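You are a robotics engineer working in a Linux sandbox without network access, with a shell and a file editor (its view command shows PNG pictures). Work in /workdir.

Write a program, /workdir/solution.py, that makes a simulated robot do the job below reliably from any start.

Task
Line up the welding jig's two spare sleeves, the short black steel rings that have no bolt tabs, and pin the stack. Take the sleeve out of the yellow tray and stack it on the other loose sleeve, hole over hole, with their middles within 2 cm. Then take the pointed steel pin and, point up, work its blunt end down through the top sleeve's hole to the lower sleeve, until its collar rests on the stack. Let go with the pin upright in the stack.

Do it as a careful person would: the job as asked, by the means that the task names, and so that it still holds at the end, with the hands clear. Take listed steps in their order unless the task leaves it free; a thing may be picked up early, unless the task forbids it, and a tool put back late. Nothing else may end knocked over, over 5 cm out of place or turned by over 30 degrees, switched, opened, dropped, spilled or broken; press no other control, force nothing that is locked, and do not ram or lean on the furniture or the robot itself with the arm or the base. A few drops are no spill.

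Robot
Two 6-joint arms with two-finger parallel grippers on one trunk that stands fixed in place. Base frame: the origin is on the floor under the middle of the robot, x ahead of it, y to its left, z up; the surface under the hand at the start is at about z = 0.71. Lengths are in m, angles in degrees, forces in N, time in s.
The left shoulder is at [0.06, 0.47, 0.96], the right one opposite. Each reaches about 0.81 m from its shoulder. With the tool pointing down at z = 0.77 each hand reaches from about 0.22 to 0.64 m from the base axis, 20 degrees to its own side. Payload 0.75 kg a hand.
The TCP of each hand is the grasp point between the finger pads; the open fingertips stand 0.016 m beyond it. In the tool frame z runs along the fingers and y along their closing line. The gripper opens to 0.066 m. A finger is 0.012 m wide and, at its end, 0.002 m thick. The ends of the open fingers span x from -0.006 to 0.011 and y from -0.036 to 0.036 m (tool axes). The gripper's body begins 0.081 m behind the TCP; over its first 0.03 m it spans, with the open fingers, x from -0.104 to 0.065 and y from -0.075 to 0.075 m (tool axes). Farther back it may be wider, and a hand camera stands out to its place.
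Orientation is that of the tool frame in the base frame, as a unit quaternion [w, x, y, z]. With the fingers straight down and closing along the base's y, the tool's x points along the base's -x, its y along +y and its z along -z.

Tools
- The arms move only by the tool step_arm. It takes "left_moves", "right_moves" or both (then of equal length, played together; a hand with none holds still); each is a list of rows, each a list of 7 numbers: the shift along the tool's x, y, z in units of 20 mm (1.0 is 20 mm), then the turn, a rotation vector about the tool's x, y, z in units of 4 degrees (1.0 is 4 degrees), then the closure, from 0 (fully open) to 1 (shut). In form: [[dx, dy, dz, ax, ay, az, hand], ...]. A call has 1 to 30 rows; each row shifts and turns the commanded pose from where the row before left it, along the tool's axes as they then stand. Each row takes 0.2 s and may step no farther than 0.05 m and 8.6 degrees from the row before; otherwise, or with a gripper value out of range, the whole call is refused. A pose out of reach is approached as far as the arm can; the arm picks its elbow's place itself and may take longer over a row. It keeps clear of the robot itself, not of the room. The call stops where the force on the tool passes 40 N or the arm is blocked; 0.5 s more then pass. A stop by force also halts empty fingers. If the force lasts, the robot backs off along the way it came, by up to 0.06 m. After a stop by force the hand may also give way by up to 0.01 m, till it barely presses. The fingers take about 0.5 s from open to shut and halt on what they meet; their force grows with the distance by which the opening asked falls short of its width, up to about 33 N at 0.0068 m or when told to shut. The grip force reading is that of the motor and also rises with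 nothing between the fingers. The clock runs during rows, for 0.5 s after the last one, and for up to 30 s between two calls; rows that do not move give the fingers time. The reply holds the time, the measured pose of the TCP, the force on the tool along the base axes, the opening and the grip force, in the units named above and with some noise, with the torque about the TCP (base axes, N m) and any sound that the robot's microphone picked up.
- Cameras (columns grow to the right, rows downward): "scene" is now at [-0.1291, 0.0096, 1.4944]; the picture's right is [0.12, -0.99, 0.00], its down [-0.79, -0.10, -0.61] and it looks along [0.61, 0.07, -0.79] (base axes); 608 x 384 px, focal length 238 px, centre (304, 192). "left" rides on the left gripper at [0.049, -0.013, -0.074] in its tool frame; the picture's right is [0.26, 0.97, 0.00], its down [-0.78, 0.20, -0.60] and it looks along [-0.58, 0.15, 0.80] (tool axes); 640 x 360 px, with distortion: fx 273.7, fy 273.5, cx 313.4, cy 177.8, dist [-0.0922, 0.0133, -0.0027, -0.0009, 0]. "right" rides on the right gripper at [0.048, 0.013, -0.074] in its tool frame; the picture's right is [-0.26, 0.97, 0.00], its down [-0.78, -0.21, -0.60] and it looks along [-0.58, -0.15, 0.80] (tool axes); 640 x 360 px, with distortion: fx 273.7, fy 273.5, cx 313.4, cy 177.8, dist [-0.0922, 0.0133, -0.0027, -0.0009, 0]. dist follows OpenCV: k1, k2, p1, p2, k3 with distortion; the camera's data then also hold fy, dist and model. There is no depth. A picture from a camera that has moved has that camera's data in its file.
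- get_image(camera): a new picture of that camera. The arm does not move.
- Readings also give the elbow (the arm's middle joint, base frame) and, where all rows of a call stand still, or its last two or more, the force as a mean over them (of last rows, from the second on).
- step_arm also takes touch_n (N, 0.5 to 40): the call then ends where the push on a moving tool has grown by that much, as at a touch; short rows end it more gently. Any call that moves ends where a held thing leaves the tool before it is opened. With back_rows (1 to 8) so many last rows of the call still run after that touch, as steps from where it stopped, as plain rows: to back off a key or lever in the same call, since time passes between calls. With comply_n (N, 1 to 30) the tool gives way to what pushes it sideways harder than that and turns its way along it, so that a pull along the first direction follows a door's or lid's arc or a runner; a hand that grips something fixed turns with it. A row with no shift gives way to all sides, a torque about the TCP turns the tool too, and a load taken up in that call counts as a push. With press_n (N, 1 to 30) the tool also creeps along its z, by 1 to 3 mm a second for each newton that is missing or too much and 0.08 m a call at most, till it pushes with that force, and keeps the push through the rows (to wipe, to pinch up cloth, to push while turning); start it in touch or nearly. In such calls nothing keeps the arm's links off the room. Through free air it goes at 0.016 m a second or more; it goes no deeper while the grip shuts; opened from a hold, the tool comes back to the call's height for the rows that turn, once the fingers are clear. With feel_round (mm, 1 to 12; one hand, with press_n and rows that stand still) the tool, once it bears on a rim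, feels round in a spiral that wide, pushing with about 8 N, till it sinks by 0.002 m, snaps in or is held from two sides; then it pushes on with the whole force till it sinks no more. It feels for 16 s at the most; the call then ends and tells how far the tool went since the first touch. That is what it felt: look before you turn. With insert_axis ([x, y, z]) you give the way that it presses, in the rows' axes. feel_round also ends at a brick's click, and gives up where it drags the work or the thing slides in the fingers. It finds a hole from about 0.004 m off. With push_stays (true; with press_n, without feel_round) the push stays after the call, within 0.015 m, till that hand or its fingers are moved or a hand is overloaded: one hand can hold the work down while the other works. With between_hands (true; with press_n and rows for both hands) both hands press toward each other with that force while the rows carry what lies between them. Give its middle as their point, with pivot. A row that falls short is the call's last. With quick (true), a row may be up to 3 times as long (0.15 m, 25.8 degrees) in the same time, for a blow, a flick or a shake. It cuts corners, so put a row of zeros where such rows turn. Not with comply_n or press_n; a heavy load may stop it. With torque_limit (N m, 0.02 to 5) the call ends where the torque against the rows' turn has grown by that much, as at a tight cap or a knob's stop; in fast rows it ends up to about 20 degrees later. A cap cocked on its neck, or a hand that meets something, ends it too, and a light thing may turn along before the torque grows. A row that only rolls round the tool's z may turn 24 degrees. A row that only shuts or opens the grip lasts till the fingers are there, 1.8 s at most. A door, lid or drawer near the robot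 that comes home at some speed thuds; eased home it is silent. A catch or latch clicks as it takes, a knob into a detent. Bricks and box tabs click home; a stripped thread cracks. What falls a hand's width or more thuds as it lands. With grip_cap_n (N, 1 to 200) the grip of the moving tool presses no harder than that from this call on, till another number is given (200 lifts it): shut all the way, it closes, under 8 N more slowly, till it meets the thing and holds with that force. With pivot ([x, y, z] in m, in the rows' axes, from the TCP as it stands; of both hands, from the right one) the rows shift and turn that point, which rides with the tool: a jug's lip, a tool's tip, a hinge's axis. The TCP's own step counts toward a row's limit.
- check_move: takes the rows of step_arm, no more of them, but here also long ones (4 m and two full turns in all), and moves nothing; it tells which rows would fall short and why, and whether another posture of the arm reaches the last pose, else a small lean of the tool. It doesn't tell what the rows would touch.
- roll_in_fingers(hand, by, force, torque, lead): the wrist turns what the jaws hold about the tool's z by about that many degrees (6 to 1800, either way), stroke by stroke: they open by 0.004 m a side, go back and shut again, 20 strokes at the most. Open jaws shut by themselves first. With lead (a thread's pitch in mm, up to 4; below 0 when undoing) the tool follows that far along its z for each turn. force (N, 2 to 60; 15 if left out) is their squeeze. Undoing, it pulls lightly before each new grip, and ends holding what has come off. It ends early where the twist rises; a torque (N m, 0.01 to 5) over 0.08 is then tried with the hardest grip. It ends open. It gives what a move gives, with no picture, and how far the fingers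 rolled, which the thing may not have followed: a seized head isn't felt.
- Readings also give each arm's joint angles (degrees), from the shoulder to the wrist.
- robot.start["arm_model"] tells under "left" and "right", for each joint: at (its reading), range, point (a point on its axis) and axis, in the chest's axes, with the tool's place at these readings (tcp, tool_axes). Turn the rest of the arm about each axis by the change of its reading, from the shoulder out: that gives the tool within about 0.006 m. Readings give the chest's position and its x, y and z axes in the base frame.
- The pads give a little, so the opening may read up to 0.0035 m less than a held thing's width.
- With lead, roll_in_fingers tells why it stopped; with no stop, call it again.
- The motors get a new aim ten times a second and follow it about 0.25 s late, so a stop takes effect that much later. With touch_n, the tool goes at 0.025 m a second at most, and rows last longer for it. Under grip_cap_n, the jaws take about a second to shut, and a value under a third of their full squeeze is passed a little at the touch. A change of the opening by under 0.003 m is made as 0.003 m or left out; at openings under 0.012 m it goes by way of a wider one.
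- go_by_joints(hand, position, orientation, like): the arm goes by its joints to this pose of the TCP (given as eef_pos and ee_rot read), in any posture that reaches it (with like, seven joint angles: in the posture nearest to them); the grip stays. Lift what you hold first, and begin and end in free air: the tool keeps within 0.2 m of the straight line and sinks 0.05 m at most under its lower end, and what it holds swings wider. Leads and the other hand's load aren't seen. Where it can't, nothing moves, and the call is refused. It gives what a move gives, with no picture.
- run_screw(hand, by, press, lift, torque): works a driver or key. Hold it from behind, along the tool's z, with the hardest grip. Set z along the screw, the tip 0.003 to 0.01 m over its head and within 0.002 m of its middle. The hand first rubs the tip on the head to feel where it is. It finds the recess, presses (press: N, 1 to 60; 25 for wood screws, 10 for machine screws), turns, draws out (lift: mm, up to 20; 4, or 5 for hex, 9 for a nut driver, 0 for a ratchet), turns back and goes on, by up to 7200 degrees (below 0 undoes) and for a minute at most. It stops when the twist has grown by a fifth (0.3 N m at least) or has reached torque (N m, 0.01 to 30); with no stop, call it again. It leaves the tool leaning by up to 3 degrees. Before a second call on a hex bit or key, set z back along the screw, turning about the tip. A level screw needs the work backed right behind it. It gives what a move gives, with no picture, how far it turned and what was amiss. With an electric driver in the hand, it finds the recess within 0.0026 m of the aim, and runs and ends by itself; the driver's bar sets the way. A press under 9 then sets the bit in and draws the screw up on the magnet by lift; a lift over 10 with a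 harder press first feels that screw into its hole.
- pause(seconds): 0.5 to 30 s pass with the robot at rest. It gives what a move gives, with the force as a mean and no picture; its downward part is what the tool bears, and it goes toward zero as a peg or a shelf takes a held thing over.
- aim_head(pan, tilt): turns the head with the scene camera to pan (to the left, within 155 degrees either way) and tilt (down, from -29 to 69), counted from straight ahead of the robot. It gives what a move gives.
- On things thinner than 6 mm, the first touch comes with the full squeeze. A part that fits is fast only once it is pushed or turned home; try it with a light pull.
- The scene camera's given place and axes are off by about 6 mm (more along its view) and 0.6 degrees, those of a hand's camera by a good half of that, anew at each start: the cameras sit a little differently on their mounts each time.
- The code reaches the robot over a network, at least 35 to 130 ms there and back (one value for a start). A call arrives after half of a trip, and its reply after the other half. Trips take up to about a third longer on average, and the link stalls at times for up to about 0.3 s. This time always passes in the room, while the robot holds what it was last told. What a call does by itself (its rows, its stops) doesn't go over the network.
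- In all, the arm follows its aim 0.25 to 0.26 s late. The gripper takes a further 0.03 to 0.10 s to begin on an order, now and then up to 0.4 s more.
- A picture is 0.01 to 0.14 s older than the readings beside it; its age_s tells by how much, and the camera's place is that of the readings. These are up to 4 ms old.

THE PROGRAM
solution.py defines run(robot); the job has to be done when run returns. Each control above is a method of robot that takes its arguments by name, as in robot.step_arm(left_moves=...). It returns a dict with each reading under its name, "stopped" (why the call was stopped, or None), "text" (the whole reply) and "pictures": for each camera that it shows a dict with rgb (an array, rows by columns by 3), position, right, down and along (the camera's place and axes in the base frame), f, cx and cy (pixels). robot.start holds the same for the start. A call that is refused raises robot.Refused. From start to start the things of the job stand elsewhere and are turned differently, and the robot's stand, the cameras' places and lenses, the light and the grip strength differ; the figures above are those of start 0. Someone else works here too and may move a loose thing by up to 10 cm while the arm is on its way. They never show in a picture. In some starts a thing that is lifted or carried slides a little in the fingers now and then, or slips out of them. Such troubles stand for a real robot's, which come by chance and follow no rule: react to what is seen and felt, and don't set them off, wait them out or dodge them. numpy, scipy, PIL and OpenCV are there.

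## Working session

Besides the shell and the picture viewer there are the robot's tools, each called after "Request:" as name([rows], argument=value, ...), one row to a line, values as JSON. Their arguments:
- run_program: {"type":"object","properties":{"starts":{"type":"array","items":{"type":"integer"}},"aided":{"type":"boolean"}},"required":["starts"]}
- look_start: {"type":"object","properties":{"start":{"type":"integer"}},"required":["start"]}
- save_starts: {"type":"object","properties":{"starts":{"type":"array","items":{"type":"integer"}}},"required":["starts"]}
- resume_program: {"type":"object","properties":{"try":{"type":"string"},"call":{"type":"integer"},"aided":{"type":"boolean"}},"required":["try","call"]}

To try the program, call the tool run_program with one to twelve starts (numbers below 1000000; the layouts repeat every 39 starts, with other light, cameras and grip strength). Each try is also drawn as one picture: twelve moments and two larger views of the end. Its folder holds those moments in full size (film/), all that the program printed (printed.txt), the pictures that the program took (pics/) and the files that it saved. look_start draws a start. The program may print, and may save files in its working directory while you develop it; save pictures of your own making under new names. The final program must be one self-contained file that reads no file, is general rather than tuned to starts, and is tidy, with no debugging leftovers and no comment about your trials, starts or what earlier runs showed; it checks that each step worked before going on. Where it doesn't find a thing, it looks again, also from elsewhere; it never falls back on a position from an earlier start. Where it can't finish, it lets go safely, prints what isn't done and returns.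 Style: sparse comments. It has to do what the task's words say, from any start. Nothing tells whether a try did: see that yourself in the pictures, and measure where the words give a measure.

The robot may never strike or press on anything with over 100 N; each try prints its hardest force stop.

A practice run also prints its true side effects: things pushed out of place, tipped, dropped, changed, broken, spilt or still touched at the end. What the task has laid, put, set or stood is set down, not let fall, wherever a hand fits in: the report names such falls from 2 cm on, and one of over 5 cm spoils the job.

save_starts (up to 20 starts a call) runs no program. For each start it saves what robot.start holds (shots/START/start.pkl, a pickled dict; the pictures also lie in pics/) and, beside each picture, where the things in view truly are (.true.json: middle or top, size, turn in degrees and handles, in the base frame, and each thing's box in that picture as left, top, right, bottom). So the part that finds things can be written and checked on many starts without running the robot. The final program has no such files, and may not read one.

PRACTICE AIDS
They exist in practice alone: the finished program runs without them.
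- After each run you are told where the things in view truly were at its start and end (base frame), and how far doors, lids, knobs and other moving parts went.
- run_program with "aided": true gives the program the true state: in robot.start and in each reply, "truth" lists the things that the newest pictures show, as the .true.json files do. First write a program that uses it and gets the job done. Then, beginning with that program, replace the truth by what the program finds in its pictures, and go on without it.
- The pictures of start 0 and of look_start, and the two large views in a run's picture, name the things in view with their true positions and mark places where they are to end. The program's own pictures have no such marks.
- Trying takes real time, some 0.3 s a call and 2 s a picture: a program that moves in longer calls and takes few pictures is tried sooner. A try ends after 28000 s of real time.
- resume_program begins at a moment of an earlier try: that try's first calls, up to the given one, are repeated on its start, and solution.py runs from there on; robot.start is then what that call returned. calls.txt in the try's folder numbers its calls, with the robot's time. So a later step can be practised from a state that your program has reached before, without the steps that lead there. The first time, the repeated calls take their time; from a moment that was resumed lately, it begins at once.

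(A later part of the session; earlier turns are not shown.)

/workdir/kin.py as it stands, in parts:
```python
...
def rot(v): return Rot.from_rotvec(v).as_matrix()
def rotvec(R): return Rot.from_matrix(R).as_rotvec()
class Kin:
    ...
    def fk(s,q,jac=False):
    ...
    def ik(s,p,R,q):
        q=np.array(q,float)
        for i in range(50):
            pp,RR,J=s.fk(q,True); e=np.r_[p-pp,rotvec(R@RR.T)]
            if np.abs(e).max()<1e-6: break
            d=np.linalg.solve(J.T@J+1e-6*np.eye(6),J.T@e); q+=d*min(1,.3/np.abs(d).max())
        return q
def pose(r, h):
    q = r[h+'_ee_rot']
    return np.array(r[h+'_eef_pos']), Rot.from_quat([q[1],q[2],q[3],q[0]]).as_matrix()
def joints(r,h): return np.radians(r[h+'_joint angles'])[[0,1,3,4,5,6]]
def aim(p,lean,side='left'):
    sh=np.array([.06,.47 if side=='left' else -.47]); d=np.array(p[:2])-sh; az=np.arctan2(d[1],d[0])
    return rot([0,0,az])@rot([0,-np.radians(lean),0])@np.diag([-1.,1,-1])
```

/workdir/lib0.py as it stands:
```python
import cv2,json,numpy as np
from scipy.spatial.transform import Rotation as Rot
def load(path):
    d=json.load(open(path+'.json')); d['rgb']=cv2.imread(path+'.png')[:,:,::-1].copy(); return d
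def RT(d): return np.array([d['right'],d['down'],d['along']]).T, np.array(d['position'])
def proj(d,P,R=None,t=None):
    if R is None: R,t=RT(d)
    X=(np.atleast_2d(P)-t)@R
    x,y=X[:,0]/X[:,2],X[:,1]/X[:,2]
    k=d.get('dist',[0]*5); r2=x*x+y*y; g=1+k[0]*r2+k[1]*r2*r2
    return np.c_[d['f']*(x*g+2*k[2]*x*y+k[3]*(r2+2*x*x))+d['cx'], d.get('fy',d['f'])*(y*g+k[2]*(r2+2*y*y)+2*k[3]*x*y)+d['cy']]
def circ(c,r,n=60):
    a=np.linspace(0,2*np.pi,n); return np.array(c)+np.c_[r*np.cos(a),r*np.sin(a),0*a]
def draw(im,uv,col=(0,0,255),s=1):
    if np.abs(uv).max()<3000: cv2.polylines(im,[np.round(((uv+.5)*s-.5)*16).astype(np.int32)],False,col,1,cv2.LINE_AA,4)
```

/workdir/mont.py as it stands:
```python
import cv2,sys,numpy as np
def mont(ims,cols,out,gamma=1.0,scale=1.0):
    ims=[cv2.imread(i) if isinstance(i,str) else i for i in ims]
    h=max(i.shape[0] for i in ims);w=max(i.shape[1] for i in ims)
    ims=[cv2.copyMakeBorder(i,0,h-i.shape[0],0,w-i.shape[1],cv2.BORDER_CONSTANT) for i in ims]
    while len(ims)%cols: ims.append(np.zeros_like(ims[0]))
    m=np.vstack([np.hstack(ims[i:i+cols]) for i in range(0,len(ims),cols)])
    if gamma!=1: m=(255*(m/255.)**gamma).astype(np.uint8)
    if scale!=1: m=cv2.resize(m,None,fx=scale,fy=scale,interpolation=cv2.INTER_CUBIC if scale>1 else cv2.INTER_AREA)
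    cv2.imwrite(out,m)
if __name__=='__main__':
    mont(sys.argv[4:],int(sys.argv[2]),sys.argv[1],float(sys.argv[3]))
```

```bash
cd /workdir; python3 -c "
import pickle
from kin import *
np.set_printoptions(suppress=True,linewidth=200,precision=1)
L=pickle.load(open('runs/005_start0/log.pkl','rb'))
for tag,p,R,r in L[:22]+L[60:100]:
    pp,RR=pose(r,'left'); az=np.arctan2(p[1]-.47,p[0]-.06)
    A=rot([0,0,az])
    print(tag,A.T@(pp-p)*1000,A.T@np.degrees(rotvec(RR@R.T)),r['left_joint angles'])
"
```

```text
 [2.1 2.8 8.6] [ 0.5 -0.7  0.3] [47.3, 20.8, 0.0, 105.9, -1.1, 22.7, 0.9]
j0 [1.6 3.1 7. ] [ 0.2 -0.6  0.2] [47.4, 20.9, 0.0, 106.0, -0.3, 22.6, 0.2]
j0 [1.8 2.  6.5] [ 0.3 -0.6  0.1] [47.9, 20.9, 0.0, 106.0, -0.6, 22.6, 0.4]
j0 [1.7 2.3 6.5] [ 0.3 -0.6  0.3] [48.2, 21.0, 0.0, 106.0, -0.7, 22.5, 0.6]
j0 [1.4 2.7 6.3] [ 0.3 -0.5  0.3] [48.5, 21.0, 0.0, 106.0, -0.9, 22.5, 0.7]
j0 [1.3 2.4 6.1] [ 0.4 -0.5  0.3] [48.8, 21.0, 0.0, 106.0, -1.2, 22.5, 1.1]
j0 [0.7 3.1 5.2] [ 0.2 -0.2  0.4] [48.9, 21.0, 0.0, 106.0, -0.4, 22.8, 0.4]
j0 [0.8 2.7 5.3] [ 0.2 -0.3  0.2] [49.3, 21.0, 0.0, 106.0, -0.7, 22.8, 0.6]
j0 [ 0.8 -0.2  5.3] [ 0.3 -0.3 -0.3] [49.3, 21.0, 0.0, 106.0, -0.4, 22.8, 0.0]
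j0 [ 1.8 -0.1  5.5] [ 0.2 -0.6 -0.3] [49.0, 21.1, 0.0, 106.0, -0.2, 22.4, -0.2]
j0 [ 1.5 -0.7  5.3] [ 0.4 -0.6 -0.2] [48.8, 21.1, 0.0, 106.1, -0.6, 22.4, 0.3]
j0 [ 1.4 -0.4  5.2] [ 0.4 -0.5 -0.5] [48.4, 21.1, 0.0, 106.1, -0.3, 22.3, -0.3]
j0 [ 1.4 -0.8  5. ] [ 0.4 -0.5 -0.5] [48.2, 21.1, 0.0, 106.1, -0.7, 22.3, 0.3]
j0 [-0.  -0.3  4.4] [ 0.1 -0.1 -0.4] [47.8, 21.1, 0.0, 106.1, 0.0, 22.8, -0.4]
j0 [ 0.4 -1.   4.3] [ 0.  -0.2 -0.3] [47.5, 21.1, 0.0, 106.1, 0.1, 22.6, -0.4]
j0 [ 0.2 -1.5  4.3] [ 0.1 -0.2 -0.4] [47.3, 21.1, 0.0, 106.1, -0.1, 22.6, -0.2]
j0 [-0.  -1.   3.9] [ 0.3 -0.1 -0.5] [47.0, 21.1, 0.0, 106.1, -0.3, 22.7, -0.2]
j0 [ 0.5 -1.4  4.4] [ 0.1 -0.3 -0.5] [46.7, 21.1, 0.0, 106.1, 0.0, 22.6, -0.3]
j0 [0.5 1.3 4.3] [ 0.  -0.3  0.2] [46.7, 21.1, 0.0, 106.1, -0.2, 22.5, 0.1]
j0 [0.6 2.4 4. ] [ 0.1 -0.2  0.3] [46.9, 21.1, 0.0, 106.1, -0.2, 22.6, 0.1]
j0 [0.5 2.4 3.8] [ 0.2 -0.1  0.5] [47.3, 21.2, 0.0, 106.1, -0.7, 22.6, 0.7]
j1 [1.  2.3 6.3] [ 0.2 -0.5  0.1] [47.3, 21.2, 0.0, 106.1, -0.6, 22.6, 0.3]
j2 [ 1.6  1.2 -1.1] [0.2 0.1 0.1] [47.4, 22.0, 0.0, 105.8, -0.5, 22.4, 0.4]
j3 [-0.3  0.8 -3. ] [ 0.3  0.3 -0.2] [47.4, 22.0, 0.0, 106.2, 0.4, 22.2, -0.3]
j3 [-0.3  1.3 -3. ] [ 0.4  0.3 -0.4] [47.4, 22.0, 0.0, 106.2, 0.6, 22.2, -0.1]
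j3 [-0.4  1.9 -3. ] [0.4 0.4 0. ] [47.4, 22.0, 0.0, 106.2, 0.7, 22.2, 0.7]
j3 [-0.5  1.2 -3.1] [ 0.4  0.4 -0.2] [47.4, 22.0, 0.0, 106.2, 1.8, 22.3, 0.1]
j3 [-0.4  1.7 -3. ] [ 0.5  0.4 -0.3] [47.4, 22.0, 0.0, 106.2, 2.0, 22.3, 0.4]
j3 [-0.3  1.  -2.8] [ 0.4  0.3 -0.1] [47.4, 21.9, 0.0, 106.2, 2.8, 22.3, 0.3]
j3 [-0.4  1.3 -2.9] [ 0.4  0.4 -0.1] [47.4, 21.9, 0.0, 106.2, 3.2, 22.3, 0.7]
j3 [-1.   0.7 -3.1] [0.2 0.5 0. ] [47.4, 21.9, 0.0, 106.2, 3.2, 22.4, 0.2]
j3 [-0.8  0.8 -3. ] [ 0.4  0.5 -0.1] [47.4, 21.9, 0.0, 106.2, 2.4, 22.4, 0.2]
j3 [-0.8  0.2 -3. ] [-0.   0.5  0. ] [47.4, 21.9, 0.0, 106.2, 2.3, 22.4, 0.1]
j3 [-1.2  0.8 -3.1] [ 0.3  0.5 -0. ] [47.4, 21.9, 0.0, 106.2, 1.1, 22.6, 0.5]
j3 [-1.1  1.4 -3. ] [0.4 0.6 0. ] [47.4, 21.9, 0.0, 106.2, 0.2, 22.6, 0.6]
j3 [-1.   1.5 -2.9] [0.5 0.6 0. ] [47.4, 21.9, 0.0, 106.2, -0.6, 22.6, 0.9]
j3 [-1.  -0.5 -3. ] [-0.   0.6 -0.3] [47.4, 21.9, 0.0, 106.2, 0.3, 22.5, -0.5]
j3 [-1.   0.4 -2.7] [0.1 0.6 0.1] [47.4, 21.9, 0.0, 106.2, -0.9, 22.5, 0.3]
j3 [-0.6  0.4 -2.7] [ 0.2  0.5 -0. ] [47.4, 21.9, 0.0, 106.1, -1.6, 22.5, 0.3]
j3 [-0.9  0.7 -2.6] [ 0.2  0.5 -0. ] [47.4, 21.9, 0.0, 106.1, -2.3, 22.5, 0.3]
j3 [-0.5  1.2 -2.4] [ 0.4  0.4 -0.1] [47.4, 21.9, 0.0, 106.1, -2.1, 22.4, 0.5]
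j3 [-0.5  0.5 -2.2] [ 0.3  0.4 -0.1] [47.4, 21.9, 0.0, 106.1, -1.1, 22.4, 0.1]
j3 [-0.4  0.8 -2.2] [ 0.4  0.4 -0.2] [47.4, 21.9, 0.0, 106.1, -0.7, 22.4, 0.3]
j4 [ 0.7  0.4 -1.4] [ 0.3  0.  -0.2] [47.4, 21.9, 0.0, 106.1, -0.4, 22.7, 0.0]
j4 [ 1.   0.4 -1.4] [ 0.3 -0.  -0.1] [47.4, 21.9, 0.0, 106.1, -0.5, 23.2, 0.1]
j4 [ 1.1  0.9 -1.2] [ 0.5 -0.1 -0.3] [47.4, 21.9, 0.0, 106.1, -0.7, 23.7, 0.1]
j4 [ 0.3 -0.1 -1.6] [ 0.2  0.1 -0.4] [47.4, 21.9, 0.0, 106.1, 0.0, 24.6, -0.5]
j4 [ 0.4  1.  -1.8] [0.3 0.1 0.1] [47.4, 21.9, 0.0, 106.1, -0.7, 25.2, 0.5]
j4 [ 0.4  1.  -1.6] [0.3 0.  0.2] [47.4, 21.9, 0.0, 106.1, -0.9, 25.8, 0.7]
j4 [ 0.4  1.6 -1.7] [0.6 0.1 0.1] [47.4, 21.9, 0.0, 106.1, -1.1, 26.4, 0.9]
j4 [-1.2  1.2 -2.4] [0.5 0.6 0.1] [47.5, 21.9, 0.0, 106.1, -1.2, 26.3, 1.1]
j4 [-1.1 -0.  -2.4] [0.1 0.5 0.2] [47.5, 21.9, 0.0, 106.1, -0.5, 25.7, 0.6]
j4 [ 0.   0.2 -1.9] [0.2 0.3 0.2] [47.5, 21.9, 0.0, 106.1, -0.6, 24.8, 0.7]
j4 [-1.6  0.1 -2.8] [0.1 0.8 0.1] [47.5, 21.9, 0.0, 106.1, -0.5, 24.7, 0.6]
j4 [-0.8 -0.7 -2.1] [ 0.2  0.5 -0.4] [47.5, 21.9, 0.0, 106.1, 0.0, 23.8, -0.5]
j4 [ 0.1  0.1 -1.9] [ 0.1  0.1 -0.1] [47.5, 21.9, 0.0, 106.2, -0.5, 22.8, 0.3]
j4 [-1.8 -0.1 -2.9] [ 0.2  0.7 -0.2] [47.5, 21.9, 0.0, 106.2, -0.3, 22.7, 0.0]
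j4 [-1.  -0.  -2.5] [ 0.2  0.5 -0.3] [47.5, 21.9, 0.0, 106.2, -0.3, 21.9, 0.0]
j4 [-0.1  0.  -2.1] [ 0.4  0.3 -0.2] [47.5, 21.8, 0.0, 106.2, -0.4, 21.1, -0.1]
j4 [-1.4  0.5 -2.4] [ 0.2  0.7 -0. ] [47.5, 21.8, 0.0, 106.1, -0.6, 21.1, 0.4]
j4 [ 0.4  1.3 -1.2] [0.4 0.1 0.2] [47.5, 21.9, 0.0, 106.1, -1.4, 21.0, 1.2]
j4 [-0.5  0.7 -2. ] [0.2 0.4 0.2] [47.5, 21.8, 0.0, 106.1, -0.8, 22.0, 0.8]
```

```bash
cd /workdir; cat >> kin.py <<'EOF'
class Arm:
    def __init__(s,robot,side):
        s.robot=robot; s.side=side; s.K=Kin(robot.start,side); s.r=robot.start
        s.cmd=pose(s.r,side); s.grip=0.; s.log=[]
    def now(s): return pose(s.r,s.side)
    def go(s,p,R,grip=None,extra=1,step=0.03,**kw):
        if grip is not None: s.grip=grip
        p=np.array(p,float); p0,R0=s.cmd; rv=rotvec(R0.T@R)
        n=int(max(1,np.ceil(np.linalg.norm(p-p0)/step),np.ceil(np.degrees(np.linalg.norm(rv))/7)))
        rows=[];Rc=R0
        for i in range(n):
            rows.append(list(Rc.T@(p-p0)/n/0.02)+list(np.degrees(rv)/n/4)+[s.grip]); Rc=Rc@rot(rv/n)
        rows+=[[0]*6+[s.grip]]*extra
        for i in range(0,len(rows),30):
            s.r=s.robot.step_arm(**{s.side+'_moves':[[float(x) for x in w] for w in rows[i:i+30]]},**kw)
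        s.cmd=(p,R); return s.r
    def pic(s,tag='',cam=None):
        d=s.robot.get_image(camera=cam or s.side); s.log.append((tag,s.r,d)); return d
EOF
cat > solution.py <<'EOF'
import sys; sys.path.insert(0,'/workdir')
import numpy as np, pickle
from kin import *
np.set_printoptions(suppress=True,linewidth=200,precision=2)
def run(robot):
    L=Arm(robot,'left'); Rr=Arm(robot,'right')
    p=[.3,-.4,1.0]; Rr.go(p,aim(p,0,'right'))
    T=robot.start['truth']
    tray=np.array([t for t in T if t['name']=='pin tray'][0]['centre'])
    A=tray+[-.02,0,0]; P=tray+[.18,-.05,0]
    B=np.array([t for t in T if t['name']=='spare bush' and t['centre'][2]<.727][0]['centre'])
    for name,c,zs in (('A',A,(.90,.84,.80)),('P',P,(.90,.86,.83)),('B',B,(.90,.84,.80))):
        for lean in (10,35):
            if name=='B': lean=max(lean,30 if lean==10 else 40)
            for z in zs:
                p=np.r_[c[:2],z]; d=p[:2]-[.06,.47]; p[:2]-=d/np.linalg.norm(d)*(z-.76)*np.tan(np.radians(lean))*.8
                L.go(p,aim(p,lean),extra=2); L.pic(name)
            p[2]=.88; L.go(p,aim(p,lean),extra=2); L.pic(name)
    c=(A+P+B)/3
    for yaw,lean in ((0,20),(40,20),(-40,20),(80,10),(-80,10),(0,0),(0,-15)):
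        p=np.r_[c[:2]+[-.05,.05],.92]; L.go(p,aim(p,lean)@rot([0,0,np.radians(yaw)]),extra=2); L.pic('M')
    pickle.dump((robot.start,L.log),open('log.pkl','wb'))
EOF
```

```text
(no output)
```

Request:
run_program(starts=[0,1,3], aided=true)

```text
start 0: the program ran to its end; ended at 69 s after 63 calls; force stops 0; side effects: none; picture: runs/006_start0/film.png
truly, at the start (base frame, m): spare bush middle [0.33, 0.23, 0.729], turned -90.0 degrees; spare bush middle [0.345, -0.086, 0.725], turned -35.0 degrees; locating pin middle [0.53, 0.18, 0.75], turned -90.0 degrees; pin tray middle [0.35, 0.23, 0.727], turned -90.0 degrees; shim middle [0.5, -0.215, 0.711], turned -65.0 degrees; gusset bracket middle [0.65, 0.2, 0.728], turned -78.0 degrees; shim middle [0.61, -0.275, 0.712], turned -125.0 degrees; front right hand clamp middle [0.773, -0.068, 1.195], turned to -0.0 degrees (shut 0.0, open 75.0)
truly, at the end (base frame, m): spare bush middle [0.33, 0.23, 0.729], turned -90.0 degrees; spare bush middle [0.345, -0.086, 0.725], turned -35.0 degrees; locating pin middle [0.53, 0.18, 0.75], turned -90.0 degrees; pin tray middle [0.35, 0.23, 0.727], turned -90.0 degrees; gusset bracket middle [0.65, 0.2, 0.728], turned -78.0 degrees; shim middle [0.5, -0.215, 0.711], turned -65.0 degrees; shim middle [0.61, -0.275, 0.712], turned -125.0 degrees
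truly, parts that move: front right hand clamp turns from 0 (shut) to 75 (open) degrees: -0 at the start, -0 to -0 on the way, -0 at the end

start 1: the program ran to its end; ended at 68 s after 63 calls; force stops 0; side effects: none; picture: runs/006_start1/film.png
truly, at the start (base frame, m): spare bush middle [0.33, 0.23, 0.729], turned -90.0 degrees; spare bush middle [0.498, 0.009, 0.725], turned -25.0 degrees; locating pin middle [0.53, 0.18, 0.75], turned -90.0 degrees; pin tray middle [0.35, 0.23, 0.727], turned -90.0 degrees; shim middle [0.5, -0.215, 0.711], turned -65.0 degrees; gusset bracket middle [0.65, 0.2, 0.728], turned -78.0 degrees
truly, at the end (base frame, m): spare bush middle [0.33, 0.23, 0.729], turned -90.0 degrees; spare bush middle [0.498, 0.009, 0.725], turned -25.0 degrees; locating pin middle [0.53, 0.18, 0.75], turned -90.0 degrees; pin tray middle [0.35, 0.23, 0.727], turned -90.0 degrees; gusset bracket middle [0.65, 0.2, 0.728], turned -78.0 degrees; shim middle [0.5, -0.215, 0.711], turned -65.0 degrees; shim middle [0.61, -0.275, 0.712], turned -125.0 degrees

start 3: the program ran to its end; ended at 67 s after 63 calls; force stops 0; side effects: none; picture: runs/006_start3/film.png
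truly, at the start (base frame, m): spare bush middle [0.28, 0.18, 0.729], turned -90.0 degrees; spare bush middle [0.379, 0.036, 0.725], turned 108.0 degrees; locating pin middle [0.48, 0.13, 0.75], turned -90.0 degrees; shim middle [0.45, -0.265, 0.711], turned -65.0 degrees; pin tray middle [0.3, 0.18, 0.727], turned -90.0 degrees; gusset bracket middle [0.6, 0.15, 0.728], turned -78.0 degrees; shim middle [0.56, -0.325, 0.712], turned -125.0 degrees; gusset bracket middle [0.5, 0.69, 0.758], turned -90.0 degrees; front right hand clamp middle [0.723, -0.119, 1.195], turned to -0.0 degrees (shut 0.0, open 75.0)
truly, at the end (base frame, m): spare bush middle [0.28, 0.18, 0.729], turned -90.0 degrees; spare bush middle [0.379, 0.036, 0.725], turned 108.0 degrees; locating pin middle [0.48, 0.13, 0.75], turned -90.0 degrees; pin tray middle [0.3, 0.18, 0.727], turned -90.0 degrees; gusset bracket middle [0.6, 0.15, 0.728], turned -78.0 degrees; shim middle [0.45, -0.265, 0.711], turned -65.0 degrees; shim middle [0.56, -0.325, 0.712], turned -125.0 degrees
truly, parts that move: front right hand clamp turns from 0 (shut) to 75 (open) degrees: -0 at the start, -0 to -0 on the way, -0 at the end
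```

```bash
cd /workdir; python3 -c "
import pickle
from mont import mont
s,L=pickle.load(open('runs/006_start3/log.pkl','rb'))
ims=[d['pictures']['left']['rgb'][:,:,::-1] for t,r,d in L]
print(L[0][2].keys(),L[0][2]['taken'])
mont([ims[i] for i in (4,6,12,14,16,18,22,24,27)],3,'v/a.png',.8)
"
```

```text
dict_keys(['stopped', 'text', 'taken', 'truth', 'pictures']) 
```

View /workdir/v/a.png

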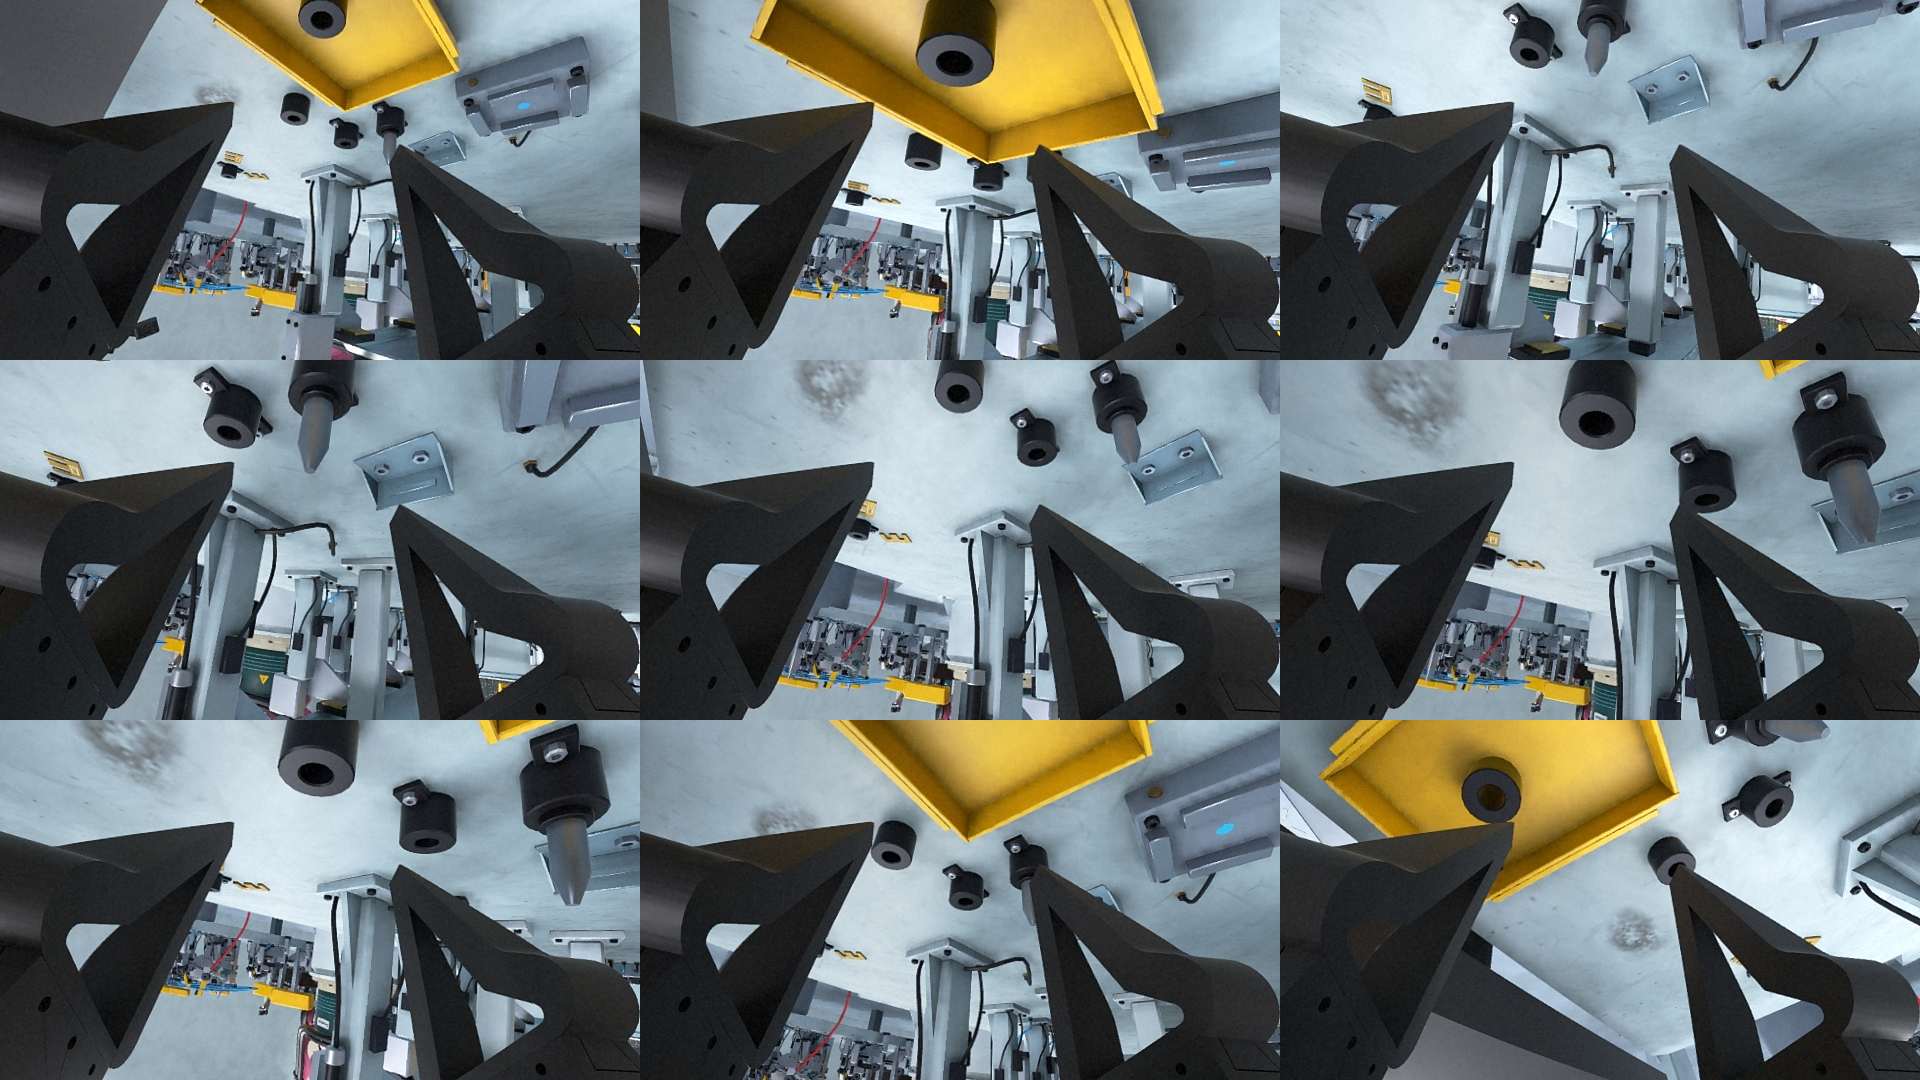

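```bash
cd /workdir; cat > sfm.py <<'EOF'
import pickle,sys,cv2,numpy as np
from kin import *
from lib0 import RT,proj
from scipy.optimize import least_squares
np.set_printoptions(suppress=True,linewidth=200,precision=2)
def und(d,uv):
    Km=np.array([[d['f'],0,d['cx']],[0,d['fy'],d['cy']],[0,0,1]])
    return cv2.undistortPointsIter(np.array(uv,float).reshape(-1,1,2),Km,np.array(d['dist'],float),None,None,(3,30,1e-9)).reshape(-1,2)
def prep(run):
    s,L=pickle.load(open(run+'/log.pkl','rb'))
    D=[d['pictures']['left'] for t,r,d in L]
    G=[cv2.cvtColor(d['rgb'],cv2.COLOR_RGB2GRAY) for d in D]
    fing=cv2.dilate((np.percentile(G,80,axis=0)<90).astype(np.uint8),np.ones((9,9),np.uint8))
    sift=cv2.SIFT_create(1500,contrastThreshold=0.015,enable_precise_upscale=True)
    F=[]
    for d,g in zip(D,G):
        k,de=sift.detectAndCompute(g,1-fing); uv=np.array([a.pt for a in k])
        F.append((np.c_[und(d,uv),np.ones(len(uv))],de))
    M=[];bf=cv2.BFMatcher()
    for i in range(len(D)):
        for j in range(i):
            m=[(a.queryIdx,a.trainIdx) for a,b in bf.knnMatch(F[i][1],F[j][1],k=2) if a.distance<.7*b.distance]
            if len(m)<20: continue
            m=np.array(m); a=F[i][0][m[:,0],:2]; b=F[j][0][m[:,1],:2]
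            E,k=cv2.findEssentialMat(a,b,np.eye(3),cv2.RANSAC,.999,.7/274)
            if k is None or k.sum()<15: continue
            M.append((i,j,m[k[:,0]>0]))
    return s,L,D,F,M
def ba(D,F,M,Rs,ts,wp=.01,wr=.1):
    par={}
    def find(a):
        while par.setdefault(a,a)!=a: a=par[a]
        return a
    for i,j,m in M:
        for a,b in m: par[find((i,a))]=find((j,b))
    tr={}
    for k in list(par): tr.setdefault(find(k),[]).append(k)
    tr=[t for t in tr.values() if len(t)>=3 and len(set(i for i,a in t))==len(t)]
    ci=np.array([i for t in tr for i,a in t]); pi=np.array([n for n,t in enumerate(tr) for k in t]); x=np.array([F[i][0][a] for t in tr for i,a in t])
    Rs=np.array(Rs);ts=np.array(ts);R0=Rs.copy();t0=ts.copy()
    c=ts.mean(0)
    X=np.zeros((len(tr),4))
    for n,t in enumerate(tr):
        A=[]
        for i,a in t:
            P=np.c_[Rs[i].T,-Rs[i].T@(ts[i]-c)]; u=F[i][0][a]; A+=[u[0]*P[2]-P[0],u[1]*P[2]-P[1]]
        v=np.linalg.svd(np.array(A))[2][-1]; i,a=t[0]
        if (Rs[i].T@(v[:3]-v[3]*(ts[i]-c)))[2]<0: v=-v
        X[n]=v
    n=len(D)
    for it in range(60):
        W=X[pi,:3]-X[pi,3:]*(ts[ci]-c); Y=np.einsum('nij,ni->nj',Rs[ci],W)
        e=(x[:,:2]-Y[:,:2]/Y[:,2:])*274
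        sc=max(.4,20*.8**it); w=1/(1+(e**2).sum(1)/sc**2)*(Y[:,2]>.01)
        Jy=np.zeros((len(x),2,3));Jy[:,0,0]=Jy[:,1,1]=1/Y[:,2];Jy[:,:,2]=-Y[:,:2]/Y[:,2:]**2; Jw=274*np.einsum('nab,ncb->nac',Jy,Rs[ci])
        Jc=np.concatenate([np.cross(Jw,W[:,None,:]),-Jw*X[pi,3][:,None,None]],2)
        Jp=np.concatenate([Jw,-np.einsum('nac,nc->na',Jw,ts[ci]-c)[:,:,None]],2)
        V=np.zeros((len(tr),4,4));np.add.at(V,pi,np.einsum('n,nai,naj->nij',w,Jp,Jp));V+=1e6*X[:,:,None]*X[:,None,:]+np.eye(4)*10
        gp=np.zeros((len(tr),4));np.add.at(gp,pi,np.einsum('n,nai,na->ni',w,Jp,e))
        U=np.zeros((n,6,6));np.add.at(U,ci,np.einsum('n,nai,naj->nij',w,Jc,Jc))
        gc=np.zeros((n,6));np.add.at(gc,ci,np.einsum('n,nai,na->ni',w,Jc,e))
        Wm=np.zeros((len(tr),n,6,4));Wm[pi,ci]=np.einsum('n,nai,naj->nij',w,Jc,Jp);Wm=Wm.reshape(len(tr),n*6,4)
        Vi=np.linalg.inv(V);WV=Wm@Vi
        S=-np.einsum('pai,pbi->ab',WV,Wm,optimize=True);g=gc.ravel()-np.einsum('pai,pi->a',WV,gp)
        for i in range(n):
            pr=np.r_[[.3/wr]*3,[.3/wp]*3]**2
            S[6*i:6*i+6,6*i:6*i+6]+=U[i]+np.diag(pr); g[6*i:6*i+6]+=pr*np.r_[rotvec(R0[i]@Rs[i].T),t0[i]-ts[i]]
        dc=np.linalg.solve(S,g); dp=np.einsum('pij,pj->pi',Vi,gp-np.einsum('pai,a->pi',Wm,dc))
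        dc=dc.reshape(n,6);Rs=Rot.from_rotvec(dc[:,:3]).as_matrix()@Rs;ts=ts+dc[:,3:];X+=dp;X/=np.linalg.norm(X,axis=1)[:,None]
    print('tracks',len(tr),'median',np.median(np.linalg.norm(e,axis=1)),'per image',np.bincount(ci,w).astype(int))
    return Rs,ts,X[:,:3]/X[:,3:]+c,np.bincount(pi,w)
if __name__=='__main__':
    run=sys.argv[1]
    s,L,D,F,M=prep(run)
    R0=[Rot.from_matrix(RT(d)[0]).as_matrix() for d in D];t0=[RT(d)[1] for d in D]
    Rs,ts,X,w=ba(D,F,M,R0,t0)
    pickle.dump((Rs,ts,X,w),open(run+'/ba.pkl','wb'))
    for i,(t,r,d) in enumerate(L):
        p,R=pose(r,'left')
        print(t,r['left_joint angles'],'rot base',np.degrees(rotvec(Rs[i]@R0[i].T)),'tool',R.T@np.degrees(rotvec(Rs[i]@R0[i].T)),'dt',(ts[i]-t0[i])*1000)
EOF
time python3 sfm.py runs/006_start3
```

```text
tracks 892 median 0.21858043052908055 per image [ 60  60  46  61 133 124 108 143  53  71  73  72  77  87  82 103 171 173 163 138 132 164 162 176  98  63  22  28   4  37   9]
A [52.5, 0.8, 0.0, 123.0, -0.5, 47.3, 0.1] rot base [-1.64  1.17 -1.81] tool [ 2.18 -0.61  1.48] dt [ 1.25 -4.35  2.8 ]
A [52.6, 8.2, 0.0, 125.5, -0.7, 35.8, 0.2] rot base [-1.5   0.95 -1.61] tool [ 1.93 -0.63  1.27] dt [ 0.36 -4.01  2.94]
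A [52.6, 15.0, 0.0, 125.8, -0.9, 28.7, 0.3] rot base [-1.35  0.84 -1.49] tool [ 1.74 -0.58  1.19] dt [-0.32 -3.92  3.64]
A [52.7, 5.7, 0.0, 122.4, -0.7, 43.5, 0.1] rot base [-1.61  1.16 -1.72] tool [ 2.13 -0.61  1.41] dt [ 1.13 -4.12  3.3 ]
A [52.9, -20.9, 0.0, 152.4, -2.4, 14.3, 2.2] rot base [-0.12 -0.67 -1.01] tool [ 0.19 -0.51  1.09] dt [-1.95 -5.79  2.45]
A [52.5, -2.1, 0.0, 151.3, 4.1, -4.5, -4.6] rot base [ 0.18 -1.08 -0.65] tool [-0.42 -0.52  1.09] dt [-1.06 -4.46  2.  ]
A [52.6, 10.4, 0.0, 147.6, 1.9, -13.2, -2.4] rot base [ 0.34 -1.25 -0.55] tool [-0.67 -0.49  1.13] dt [-1.63 -3.18  2.07]
A [52.8, -5.7, 0.0, 144.6, -5.0, 7.2, 4.8] rot base [-0.08 -0.73 -0.91] tool [ 0.06 -0.52  1.05] dt [-0.64 -4.04  1.65]
P [39.1, 29.2, 0.0, 79.2, -0.4, 61.3, -0.2] rot base [-1.44  0.99 -2.22] tool [ 2.11 -0.17  1.87] dt [ 1.56  5.34 -0.18]
P [39.1, 33.3, 0.0, 79.4, -0.4, 56.8, -0.1] rot base [-1.44  0.86 -2.11] tool [ 2.01 -0.26  1.77] dt [ 0.72  5.53 -0.38]
P [39.0, 36.8, 0.0, 79.7, -0.4, 53.3, -0.1] rot base [-1.45  0.8  -2.01] tool [ 1.96 -0.31  1.68] dt [-0.01  5.87 -0.37]
P [39.1, 35.0, 0.0, 77.1, -0.4, 60.0, -0.1] rot base [-1.65  0.99 -2.14] tool [ 2.18 -0.28  1.85] dt [ 0.7   5.77 -0.22]
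P [39.0, 10.9, 0.0, 117.3, -0.6, 18.3, 0.0] rot base [ 0.36 -0.61 -1.13] tool [ 0.07 -0.25  1.31] dt [-0.96  3.33 -1.19]
P [38.9, 17.3, 0.0, 115.1, -0.6, 12.8, 0.1] rot base [ 0.48 -0.71 -1.  ] tool [-0.11 -0.26  1.29] dt [-1.68  4.34 -1.31]
P [38.9, 23.6, 0.0, 111.8, -0.6, 9.8, 0.1] rot base [ 0.55 -0.79 -0.94] tool [-0.23 -0.27  1.3 ] dt [-2.01  5.27 -1.34]
P [39.0, 19.6, 0.0, 110.0, -0.3, 17.3, -0.3] rot base [ 0.37 -0.63 -1.13] tool [ 0.05 -0.26  1.32] dt [-1.28  5.12 -1.25]
B [53.6, 14.1, 0.0, 111.3, -1.4, 26.0, 0.9] rot base [-0.48 -0.29 -1.35] tool [ 0.68 -0.57  1.15] dt [3.83 0.79 0.47]
B [53.6, 23.2, 0.0, 107.8, -1.7, 19.0, 1.1] rot base [-0.36 -0.42 -1.21] tool [ 0.5  -0.55  1.11] dt [3.29 2.3  0.65]
B [53.5, 30.9, 0.0, 103.9, -2.0, 15.4, 1.4] rot base [-0.33 -0.51 -1.13] tool [ 0.37 -0.58  1.09] dt [3.04 2.63 0.78]
B [53.6, 23.8, 0.0, 101.3, -1.4, 26.9, 1.0] rot base [-0.51 -0.19 -1.39] tool [ 0.78 -0.54  1.15] dt [4.32 2.97 0.55]
B [53.6, 7.5, 0.0, 125.0, -4.9, 9.0, 4.4] rot base [ 0.12 -0.97 -0.8 ] tool [-0.17 -0.5   1.15] dt [2.17 0.17 0.45]
B [53.6, 19.9, 0.0, 119.4, -11.2, 1.0, 10.4] rot base [ 0.19 -1.15 -0.64] tool [-0.4  -0.53  1.16] dt [ 1.94  1.71 -0.19]
B [53.4, 29.3, 0.0, 113.3, 1.7, -2.6, -2.4] rot base [ 0.28 -1.28 -0.55] tool [-0.57 -0.53  1.19] dt [2.4  2.9  0.05]
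B [53.2, 29.0, 0.0, 113.1, 8.0, -0.2, -8.8] rot base [ 0.3  -1.29 -0.52] tool [-0.64 -0.52  1.16] dt [1.69 1.71 0.6 ]
M [48.4, 11.8, 0.0, 121.0, -0.4, 27.9, -0.1] rot base [-0.84  0.21 -1.53] tool [ 1.18 -0.5   1.21] dt [ 0.44 -0.49  1.79]
M [48.3, 11.6, 0.0, 121.1, -0.6, 28.1, -40.0] rot base [-0.67  0.54 -1.56] tool [ 0.91 -0.97  1.19] dt [ 2.96 -0.71  1.38]
M [48.3, 11.6, 0.0, 121.1, -0.5, 28.1, 39.6] rot base [-0.83 -0.2  -1.29] tool [ 1.1  -0.08  1.08] dt [-2.47 -3.52  1.42]
M [48.2, 13.8, 0.0, 113.4, -0.6, 42.2, -79.7] rot base [-0.92  1.42 -1.86] tool [ 0.59 -1.91  1.52] dt [ 6.77 -2.21  1.68]
M [48.2, 13.9, 0.0, 113.1, -0.2, 42.5, 79.5] rot base [ 0.16 -8.9  -1.19] tool [ 4.54 -7.37  2.37] dt [-29.79 -12.   -29.49]
M [48.2, 18.8, 0.0, 104.7, -0.4, 55.9, 0.5] rot base [-2.13  1.72 -1.83] tool [ 2.73 -0.44  1.79] dt [ 2.   -1.34  2.46]
M [48.2, 27.7, 0.0, 91.2, -0.4, 75.4, 0.0] rot base [-3.06  2.74 -1.73] tool [ 3.53 -0.48  2.68] dt [ 3.23 -1.6   2.81]
real	0m13.557s
user	0m16.225s
sys	0m0.384s
```

```bash
cd /workdir; python3 sfm.py runs/006_start0 | head -2 & python3 sfm.py runs/006_start1 | head -2; wait; cat > fit.py <<'EOF'
import pickle,sys
from kin import *
from lib0 import RT
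from scipy.optimize import least_squares
np.set_printoptions(suppress=True,linewidth=200,precision=2)
for run in sys.argv[1:]:
    s,L=pickle.load(open(run+'/log.pkl','rb')); Rs,ts,X,w=pickle.load(open(run+'/ba.pkl','rb'))
    K=Kin(s,'left'); D=[d['pictures']['left'] for t,r,d in L]
    n=26
    p,R=pose(L[0][1],'left')
    Rm=Rot.from_matrix([pose(r,'left')[1].T@RT(d)[0] for (t,r,_),d in zip(L,D)]).mean().as_matrix()
    tm=np.mean([pose(r,'left')[1].T@(RT(d)[1]-pose(r,'left')[0]) for (t,r,_),d in zip(L,D)],0)
    print('mount',tm*1000,np.std([pose(r,'left')[1].T@(RT(d)[1]-pose(r,'left')[0]) for (t,r,_),d in zip(L,D)],0)*1000)
    Q=[]
    for (t,r,_),d in zip(L,D):
        Rc,tc=RT(d);Rt=Rot.from_matrix(Rc).as_matrix()@Rm.T;Q.append(K.ik(tc-Rt@tm,Rt,joints(r,'left')))
    def res(x,show=False):
        out=[]
        G=rot(x[12:15]);c=ts.mean(0)
        for i in range(n):
            p,R,J=K.fk(Q[i],True)
            dq=x[:6].copy()
            e=K.fk(Q[i])
            sh=np.array([.06,.47]); rad=np.linalg.norm(p[:2]-sh)
            dq[1]+=x[19]*(J[2,1]+.5); dq[2]+=x[20]*(J[2,2]+.3); dq[4]+=x[21]*J[2,4]
            p,R=K.fk(Q[i]+dq)
            Rc=R@rot(x[6:9])@Rm;tc=p+R@(tm+x[9:12])
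            out.append(np.r_[np.degrees(rotvec(G@Rs[i]@Rc.T))/.1,(c+(1+x[18])*G@(ts[i]-c)+x[15:18]-tc)*1000/.5])
        if show: return np.array(out)*([.1]*3+[.5]*3)
        return np.r_[np.ravel(out),x[:6]/.06,x[6:9]/.006,x[9:12]/.003,x[19:]/flex]
    for flex in (1e-5,.1):
        o=least_squares(res,np.zeros(22),x_scale=.01,loss='soft_l1'); x=o.x
        print(run,'dq',np.degrees(x[:6]),'mount',np.degrees(x[6:9]),x[9:12]*1000,'gauge',np.degrees(x[12:15]),x[15:19]*1000,'flex',np.degrees(x[19:]))
        print('rms',res(x,True).std(0))
    if run.endswith('3'): print(res(x,True))
EOF
python3 fit.py runs/006_start0 runs/006_start1 runs/006_start3
```

```text
tracks 990 median 0.2111467925456699 per image [ 62  64  45  67 145 123 101 138  68  78  78  71 113 120 117 131 174 179 145 148 188 183 161 192  83  55  30  34  12  43  10]
A [41.4, 0.2, 0.0, 123.3, -0.3, 47.4, 0.2] rot base [ 1.34  1.01 -0.6 ] tool [-0.24  1.64  0.65] dt [-0.32  1.69 -0.91]
tracks 1069 median 0.2579277015223668 per image [ 70  79  54  85 134 140 130 162  85  86  81  74 146 145 133 149 134 130 117 130 135 138 118 147 122  54  33  22  21  65  32]
A [41.8, 0.0, 0.0, 123.5, -0.4, 47.3, 0.6] rot base [ 0.17 -0.57  0.84] tool [-0.63 -0.31 -0.75] dt [ 1.28  0.5  -0.26]
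mount [ 48.77 -13.49 -73.65] [0.31 0.26 0.23]
runs/006_start0 dq [-0.17  0.04 -0.49 -1.19  3.49  0.19] mount [ 0.19 -0.07 -0.03] [ 0.39  2.9  -0.35] gauge [1.31 0.69 0.35] [ 0.18  8.12  1.74 -1.5 ] flex [ 0. -0.  0.]
rms [0.18 0.16 0.09 0.31 0.29 0.4 ]
runs/006_start0 dq [-0.49  0.11 -0.41 -1.18  3.42  0.19] mount [ 0.18 -0.06 -0.03] [ 0.54  2.98 -0.18] gauge [1.33 0.72 0.67] [ 1.62  9.78  0.56 -2.54] flex [ 0.42 -1.14  1.2 ]
rms [0.19 0.16 0.09 0.31 0.3  0.35]
mount [ 49.18 -13.14 -73.78] [0.22 0.29 0.23]
runs/006_start1 dq [-0.04 -0.44 -0.44 -0.11 -0.36  1.51] mount [-0.43  0.05 -0.01] [-3.87  0.66 -0.27] gauge [-0.76 -0.49  0.74] [ 5.25 -4.3   6.94 -3.16] flex [ 0. -0.  0.]
rms [0.03 0.03 0.03 0.31 0.35 0.3 ]
runs/006_start1 dq [-0.02 -0.37 -0.41 -0.11 -0.44  1.51] mount [-0.43  0.06 -0.01] [-3.74  0.71  0.05] gauge [-0.75 -0.48  0.72] [ 5.17 -4.38  5.95 -3.83] flex [ 0.29 -0.69  0.3 ]
rms [0.03 0.03 0.03 0.31 0.35 0.27]
mount [ 48.96 -13.23 -73.86] [0.24 0.24 0.21]
runs/006_start3 dq [-0.06 -0.35 -0.41  1.45 -0.56 -5.46] mount [ 0.39 -0.27  0.03] [ 3.33 -0.87 -6.23] gauge [-0.1  -1.61 -2.73] [-0.85  2.53  6.97 10.83] flex [-0.  0.  0.]
rms [0.03 0.06 0.03 0.46 0.28 0.26]
runs/006_start3 dq [-0.01 -0.34 -0.4   1.46 -0.49 -5.46] mount [ 0.4  -0.27  0.03] [ 3.17 -0.89 -6.45] gauge [-0.09 -1.59 -2.78] [-1.15  2.29  7.14 10.66] flex [-0.02 -0.17  0.91]
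rms [0.03 0.05 0.03 0.47 0.28 0.26]
[[-0.04 -0.01  0.07  0.15 -0.09 -0.38]
 [-0.1   0.01  0.05 -0.16  0.07 -0.36]
 [-0.03  0.    0.05 -0.43  0.08  0.2 ]
 [-0.03 -0.02  0.07  0.02 -0.08  0.04]
 [-0.01  0.03  0.    0.35 -0.14 -0.04]
 [-0.02  0.   -0.01  0.51 -0.22 -0.06]
 [ 0.01 -0.04  0.01 -0.32  0.26  0.15]
 [-0.03  0.03 -0.01  0.24 -0.35 -0.26]
 [ 0.07  0.15 -0.01  0.49 -0.16  0.69]
 [ 0.02  0.06 -0.01  0.18 -0.18  0.31]
 [-0.01  0.02  0.01 -0.07  0.1   0.11]
 [ 0.01  0.04  0.    0.03  0.13  0.31]
 [ 0.02  0.02 -0.03  0.7  -0.    0.02]
 [-0.    0.03 -0.04  0.07  0.06  0.11]
 [ 0.03 -0.02 -0.03 -0.12  0.22  0.14]
 [ 0.04  0.   -0.04  0.13  0.26  0.28]
 [ 0.   -0.05  0.03  0.3  -0.28 -0.41]
 [-0.   -0.02 -0.01 -0.24  0.3  -0.17]
 [-0.01 -0.06  0.01 -0.35  0.06 -0.14]
 [-0.    0.01  0.01  0.01  0.37 -0.1 ]
 [ 0.02 -0.01 -0.   -0.29 -0.25  0.07]
 [ 0.03 -0.04  0.01 -0.88  0.02 -0.4 ]
 [ 0.   -0.   -0.06 -0.75  0.05 -0.09]
 [ 0.07 -0.11  0.05 -1.44 -0.98  0.28]
 [-0.02 -0.01 -0.01  0.15  0.51  0.02]
 [-0.04  0.03 -0.01  0.71 -0.11 -0.25]]
```

```bash
cd /workdir; sed -i "s/run.endswith('3')/run.endswith('0')/" fit.py; python3 fit.py runs/006_start0 | tail -26 > v/r.txt; python3 sfm.py runs/006_start0 | tail -31 | cut -d']' -f1 | paste - v/r.txt | head -26
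```

```text
A [41.4, 0.2, 0.0, 123.3, -0.3, 47.4, 0.2	[[ 0.04 -0.03  0.    0.23 -0.29 -0.21]
A [41.5, 7.5, 0.0, 126.0, -0.4, 35.5, 0.2	 [ 0.    0.03 -0.02  0.15 -0.02  0.81]
A [41.6, 14.3, 0.0, 126.3, -0.5, 28.4, 0.3	 [ 0.03  0.02 -0.01 -0.18 -0.14  0.76]
A [41.6, 4.8, 0.0, 122.9, -0.4, 43.6, 0.2	 [ 0.    0.01  0.    0.1  -0.18  0.1 ]
A [41.8, -21.8, 0.0, 152.8, -0.2, 14.6, 0.2	 [-0.24  0.07 -0.12 -0.58 -0.86 -0.12]
A [41.7, -3.1, 0.0, 151.9, 0.8, -4.0, -1.1	 [ 0.61 -0.52  0.16 -0.16  0.03 -0.08]
A [41.7, 10.2, 0.0, 148.1, 0.5, -13.6, -0.8	 [ 0.19 -0.09  0.11 -0.1   0.16 -0.13]
A [42.0, -6.7, 0.0, 145.5, -1.9, 7.3, 1.7	 [ 0.63 -0.6   0.32  1.02  0.83 -0.29]
P [31.7, 31.8, 0.0, 74.4, 0.2, 63.4, -0.5	 [-0.01 -0.03  0.02  0.04  0.21 -0.05]
P [31.7, 35.4, 0.0, 75.2, 0.2, 58.6, -0.3	 [ 0.05 -0.04  0.01 -0.01  0.04  0.19]
P [31.7, 38.7, 0.0, 75.4, 0.2, 55.1, -0.3	 [-0.05  0.04  0.    0.02  0.56  0.52]
P [31.6, 37.3, 0.0, 73.1, 0.2, 61.7, -0.3	 [ 0.03 -0.02 -0.01 -0.25  0.01 -0.79]
P [31.9, 12.9, 0.0, 114.4, -0.1, 19.2, 0.3	 [-0.08 -0.01 -0.05  0.11 -0.2  -0.2 ]
P [31.8, 19.0, 0.0, 111.9, 0.0, 14.1, 0.0	 [-0.1   0.03 -0.09  0.16  0.26 -0.12]
P [31.8, 25.2, 0.0, 108.8, 0.0, 11.0, 0.0	 [-0.13  0.07 -0.12 -0.15 -0.03  0.64]
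P [31.7, 21.3, 0.0, 107.1, 0.4, 18.6, -0.5	 [-0.09  0.   -0.07 -0.13  0.08 -0.31]
B [63.0, 26.6, 0.0, 88.3, -1.4, 35.0, 0.8	 [ 0.06 -0.05  0.06  0.22 -0.23  0.03]
B [62.9, 36.4, 0.0, 83.4, -1.5, 30.6, 0.9	 [ 0.07 -0.03  0.05  0.22  0.03  0.04]
B [62.9, 43.6, 0.0, 78.1, -1.4, 28.7, 0.8	 [ 0.05 -0.02  0.06  0.23  0.03  0.15]
B [62.9, 38.7, 0.0, 75.6, -0.9, 38.2, 0.4	 [ 0.06 -0.04  0.08  0.07 -0.07 -0.39]
B [63.0, 20.7, 0.0, 105.2, -1.7, 16.1, 1.2	 [-0.03  0.09 -0.05 -0.42 -0.11 -0.08]
B [62.9, 31.3, 0.0, 97.5, -1.8, 11.6, 1.2	 [-0.04  0.11 -0.09 -0.11 -0.23  0.25]
B [62.8, 40.2, 0.0, 90.1, -2.0, 10.1, 1.4	 [-0.03  0.1  -0.1  -0.5  -0.15  0.22]
B [62.8, 33.9, 0.0, 88.4, -0.9, 20.2, 0.3	 [-0.    0.05  0.01 -0.26  0.05 -0.05]
M [47.0, 7.8, 0.0, 111.7, -0.1, 41.1, 0.0	 [-0.04 -0.    0.03  0.31  0.08 -0.02]
M [47.0, 7.7, 0.0, 111.7, -0.4, 41.7, -39.6	 [-0.04 -0.   -0.09  0.14  0.27 -0.27]]
```

```bash
cd /workdir; cat > solution.py <<'EOF'
import sys; sys.path.insert(0,'/workdir')
import numpy as np, pickle
from kin import *
np.set_printoptions(suppress=True,linewidth=200,precision=2)
DQ=np.radians([-0.04,-0.44,-0.44,-0.11,-0.36,1.51])
def run(robot):
    L=Arm(robot,'left'); Rr=Arm(robot,'right'); K=L.K
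    def true():
        q=joints(L.r,'left'); p,R=L.now(); a,A=K.fk(q); b,B=K.fk(q+DQ)
        return p+b-a, B@A.T@R
    def to(p,lean,n=3,**kw):
        p=np.array(p); R=aim(p,lean)
        for i in range(n):
            a,A=true(); c,C=L.cmd
            L.go(c+p-a,R@A.T@C,**kw)
        a,A=true()
        print(p,'err',(a-p)*1000,np.degrees(rotvec(A@R.T)),L.r['left_ft_force'],L.r['left_grip_width'],L.r['left_finger_force'],L.r['stopped'])
    def watch(c,d=.13,z=.83,lean=40):
        u=np.array(c[:2])-[.06,-.47]; u/=np.linalg.norm(u); p=np.r_[c[:2]-u*d,z]
        Rr.go(p,aim(p,lean,'right'))
    def both(t): L.pic(t); Rr.pic(t)
    A=np.array([.33,.23]);B=np.array([.498,.009]);P=np.array([.53,.18])
    p=[.3,-.3,1.0]; Rr.go(p,aim(p,20,'right')); watch(B,.22,.86,35)
    to([*A,.83],25); to([*A,.78],25); to([*A,.735],25); L.pic('pre')
    L.go(*L.cmd,grip=1.,extra=4); print(L.r['text']); L.pic('grip')
    to([*A,.82],25); L.pic('lift')
    to([*B,.82],25); both('over')
    to([*B,.775],25); both('over')
    c,C=L.cmd; r=L.go(c-[0,0,.03],C,touch_n=5,extra=0,step=.005); print(r['text']); print(true()[0])
    both('touch')
    L.r=robot.step_arm(left_moves=[[0]*6+[.15]]*4); L.grip=.15; both('open')
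    L.r=robot.step_arm(left_moves=[[0,0,-1,0,0,0,.15]]*4); both('back'); print(L.r['text'])
    L.cmd=L.now()
    to([*B,.86],25,n=1);to([*P,.86],25,grip=.3); to([*P,.80],25); to([*P,.767],25); L.pic('pre')
    L.go(*L.cmd,grip=1.,extra=4); print(L.r['text']); L.pic('grip')
    for z in (.777,.79,.81,.85): to([*P,z],25,n=2); L.pic('lift')
    to([*B,.86],25); both('over')
    to([*B,.835],25); both('over')
    watch(B,.08,.80,50); both('close')
    pickle.dump((robot.start,L.log,Rr.log),open('log.pkl','wb'))
EOF
```

```text
(no output)
```

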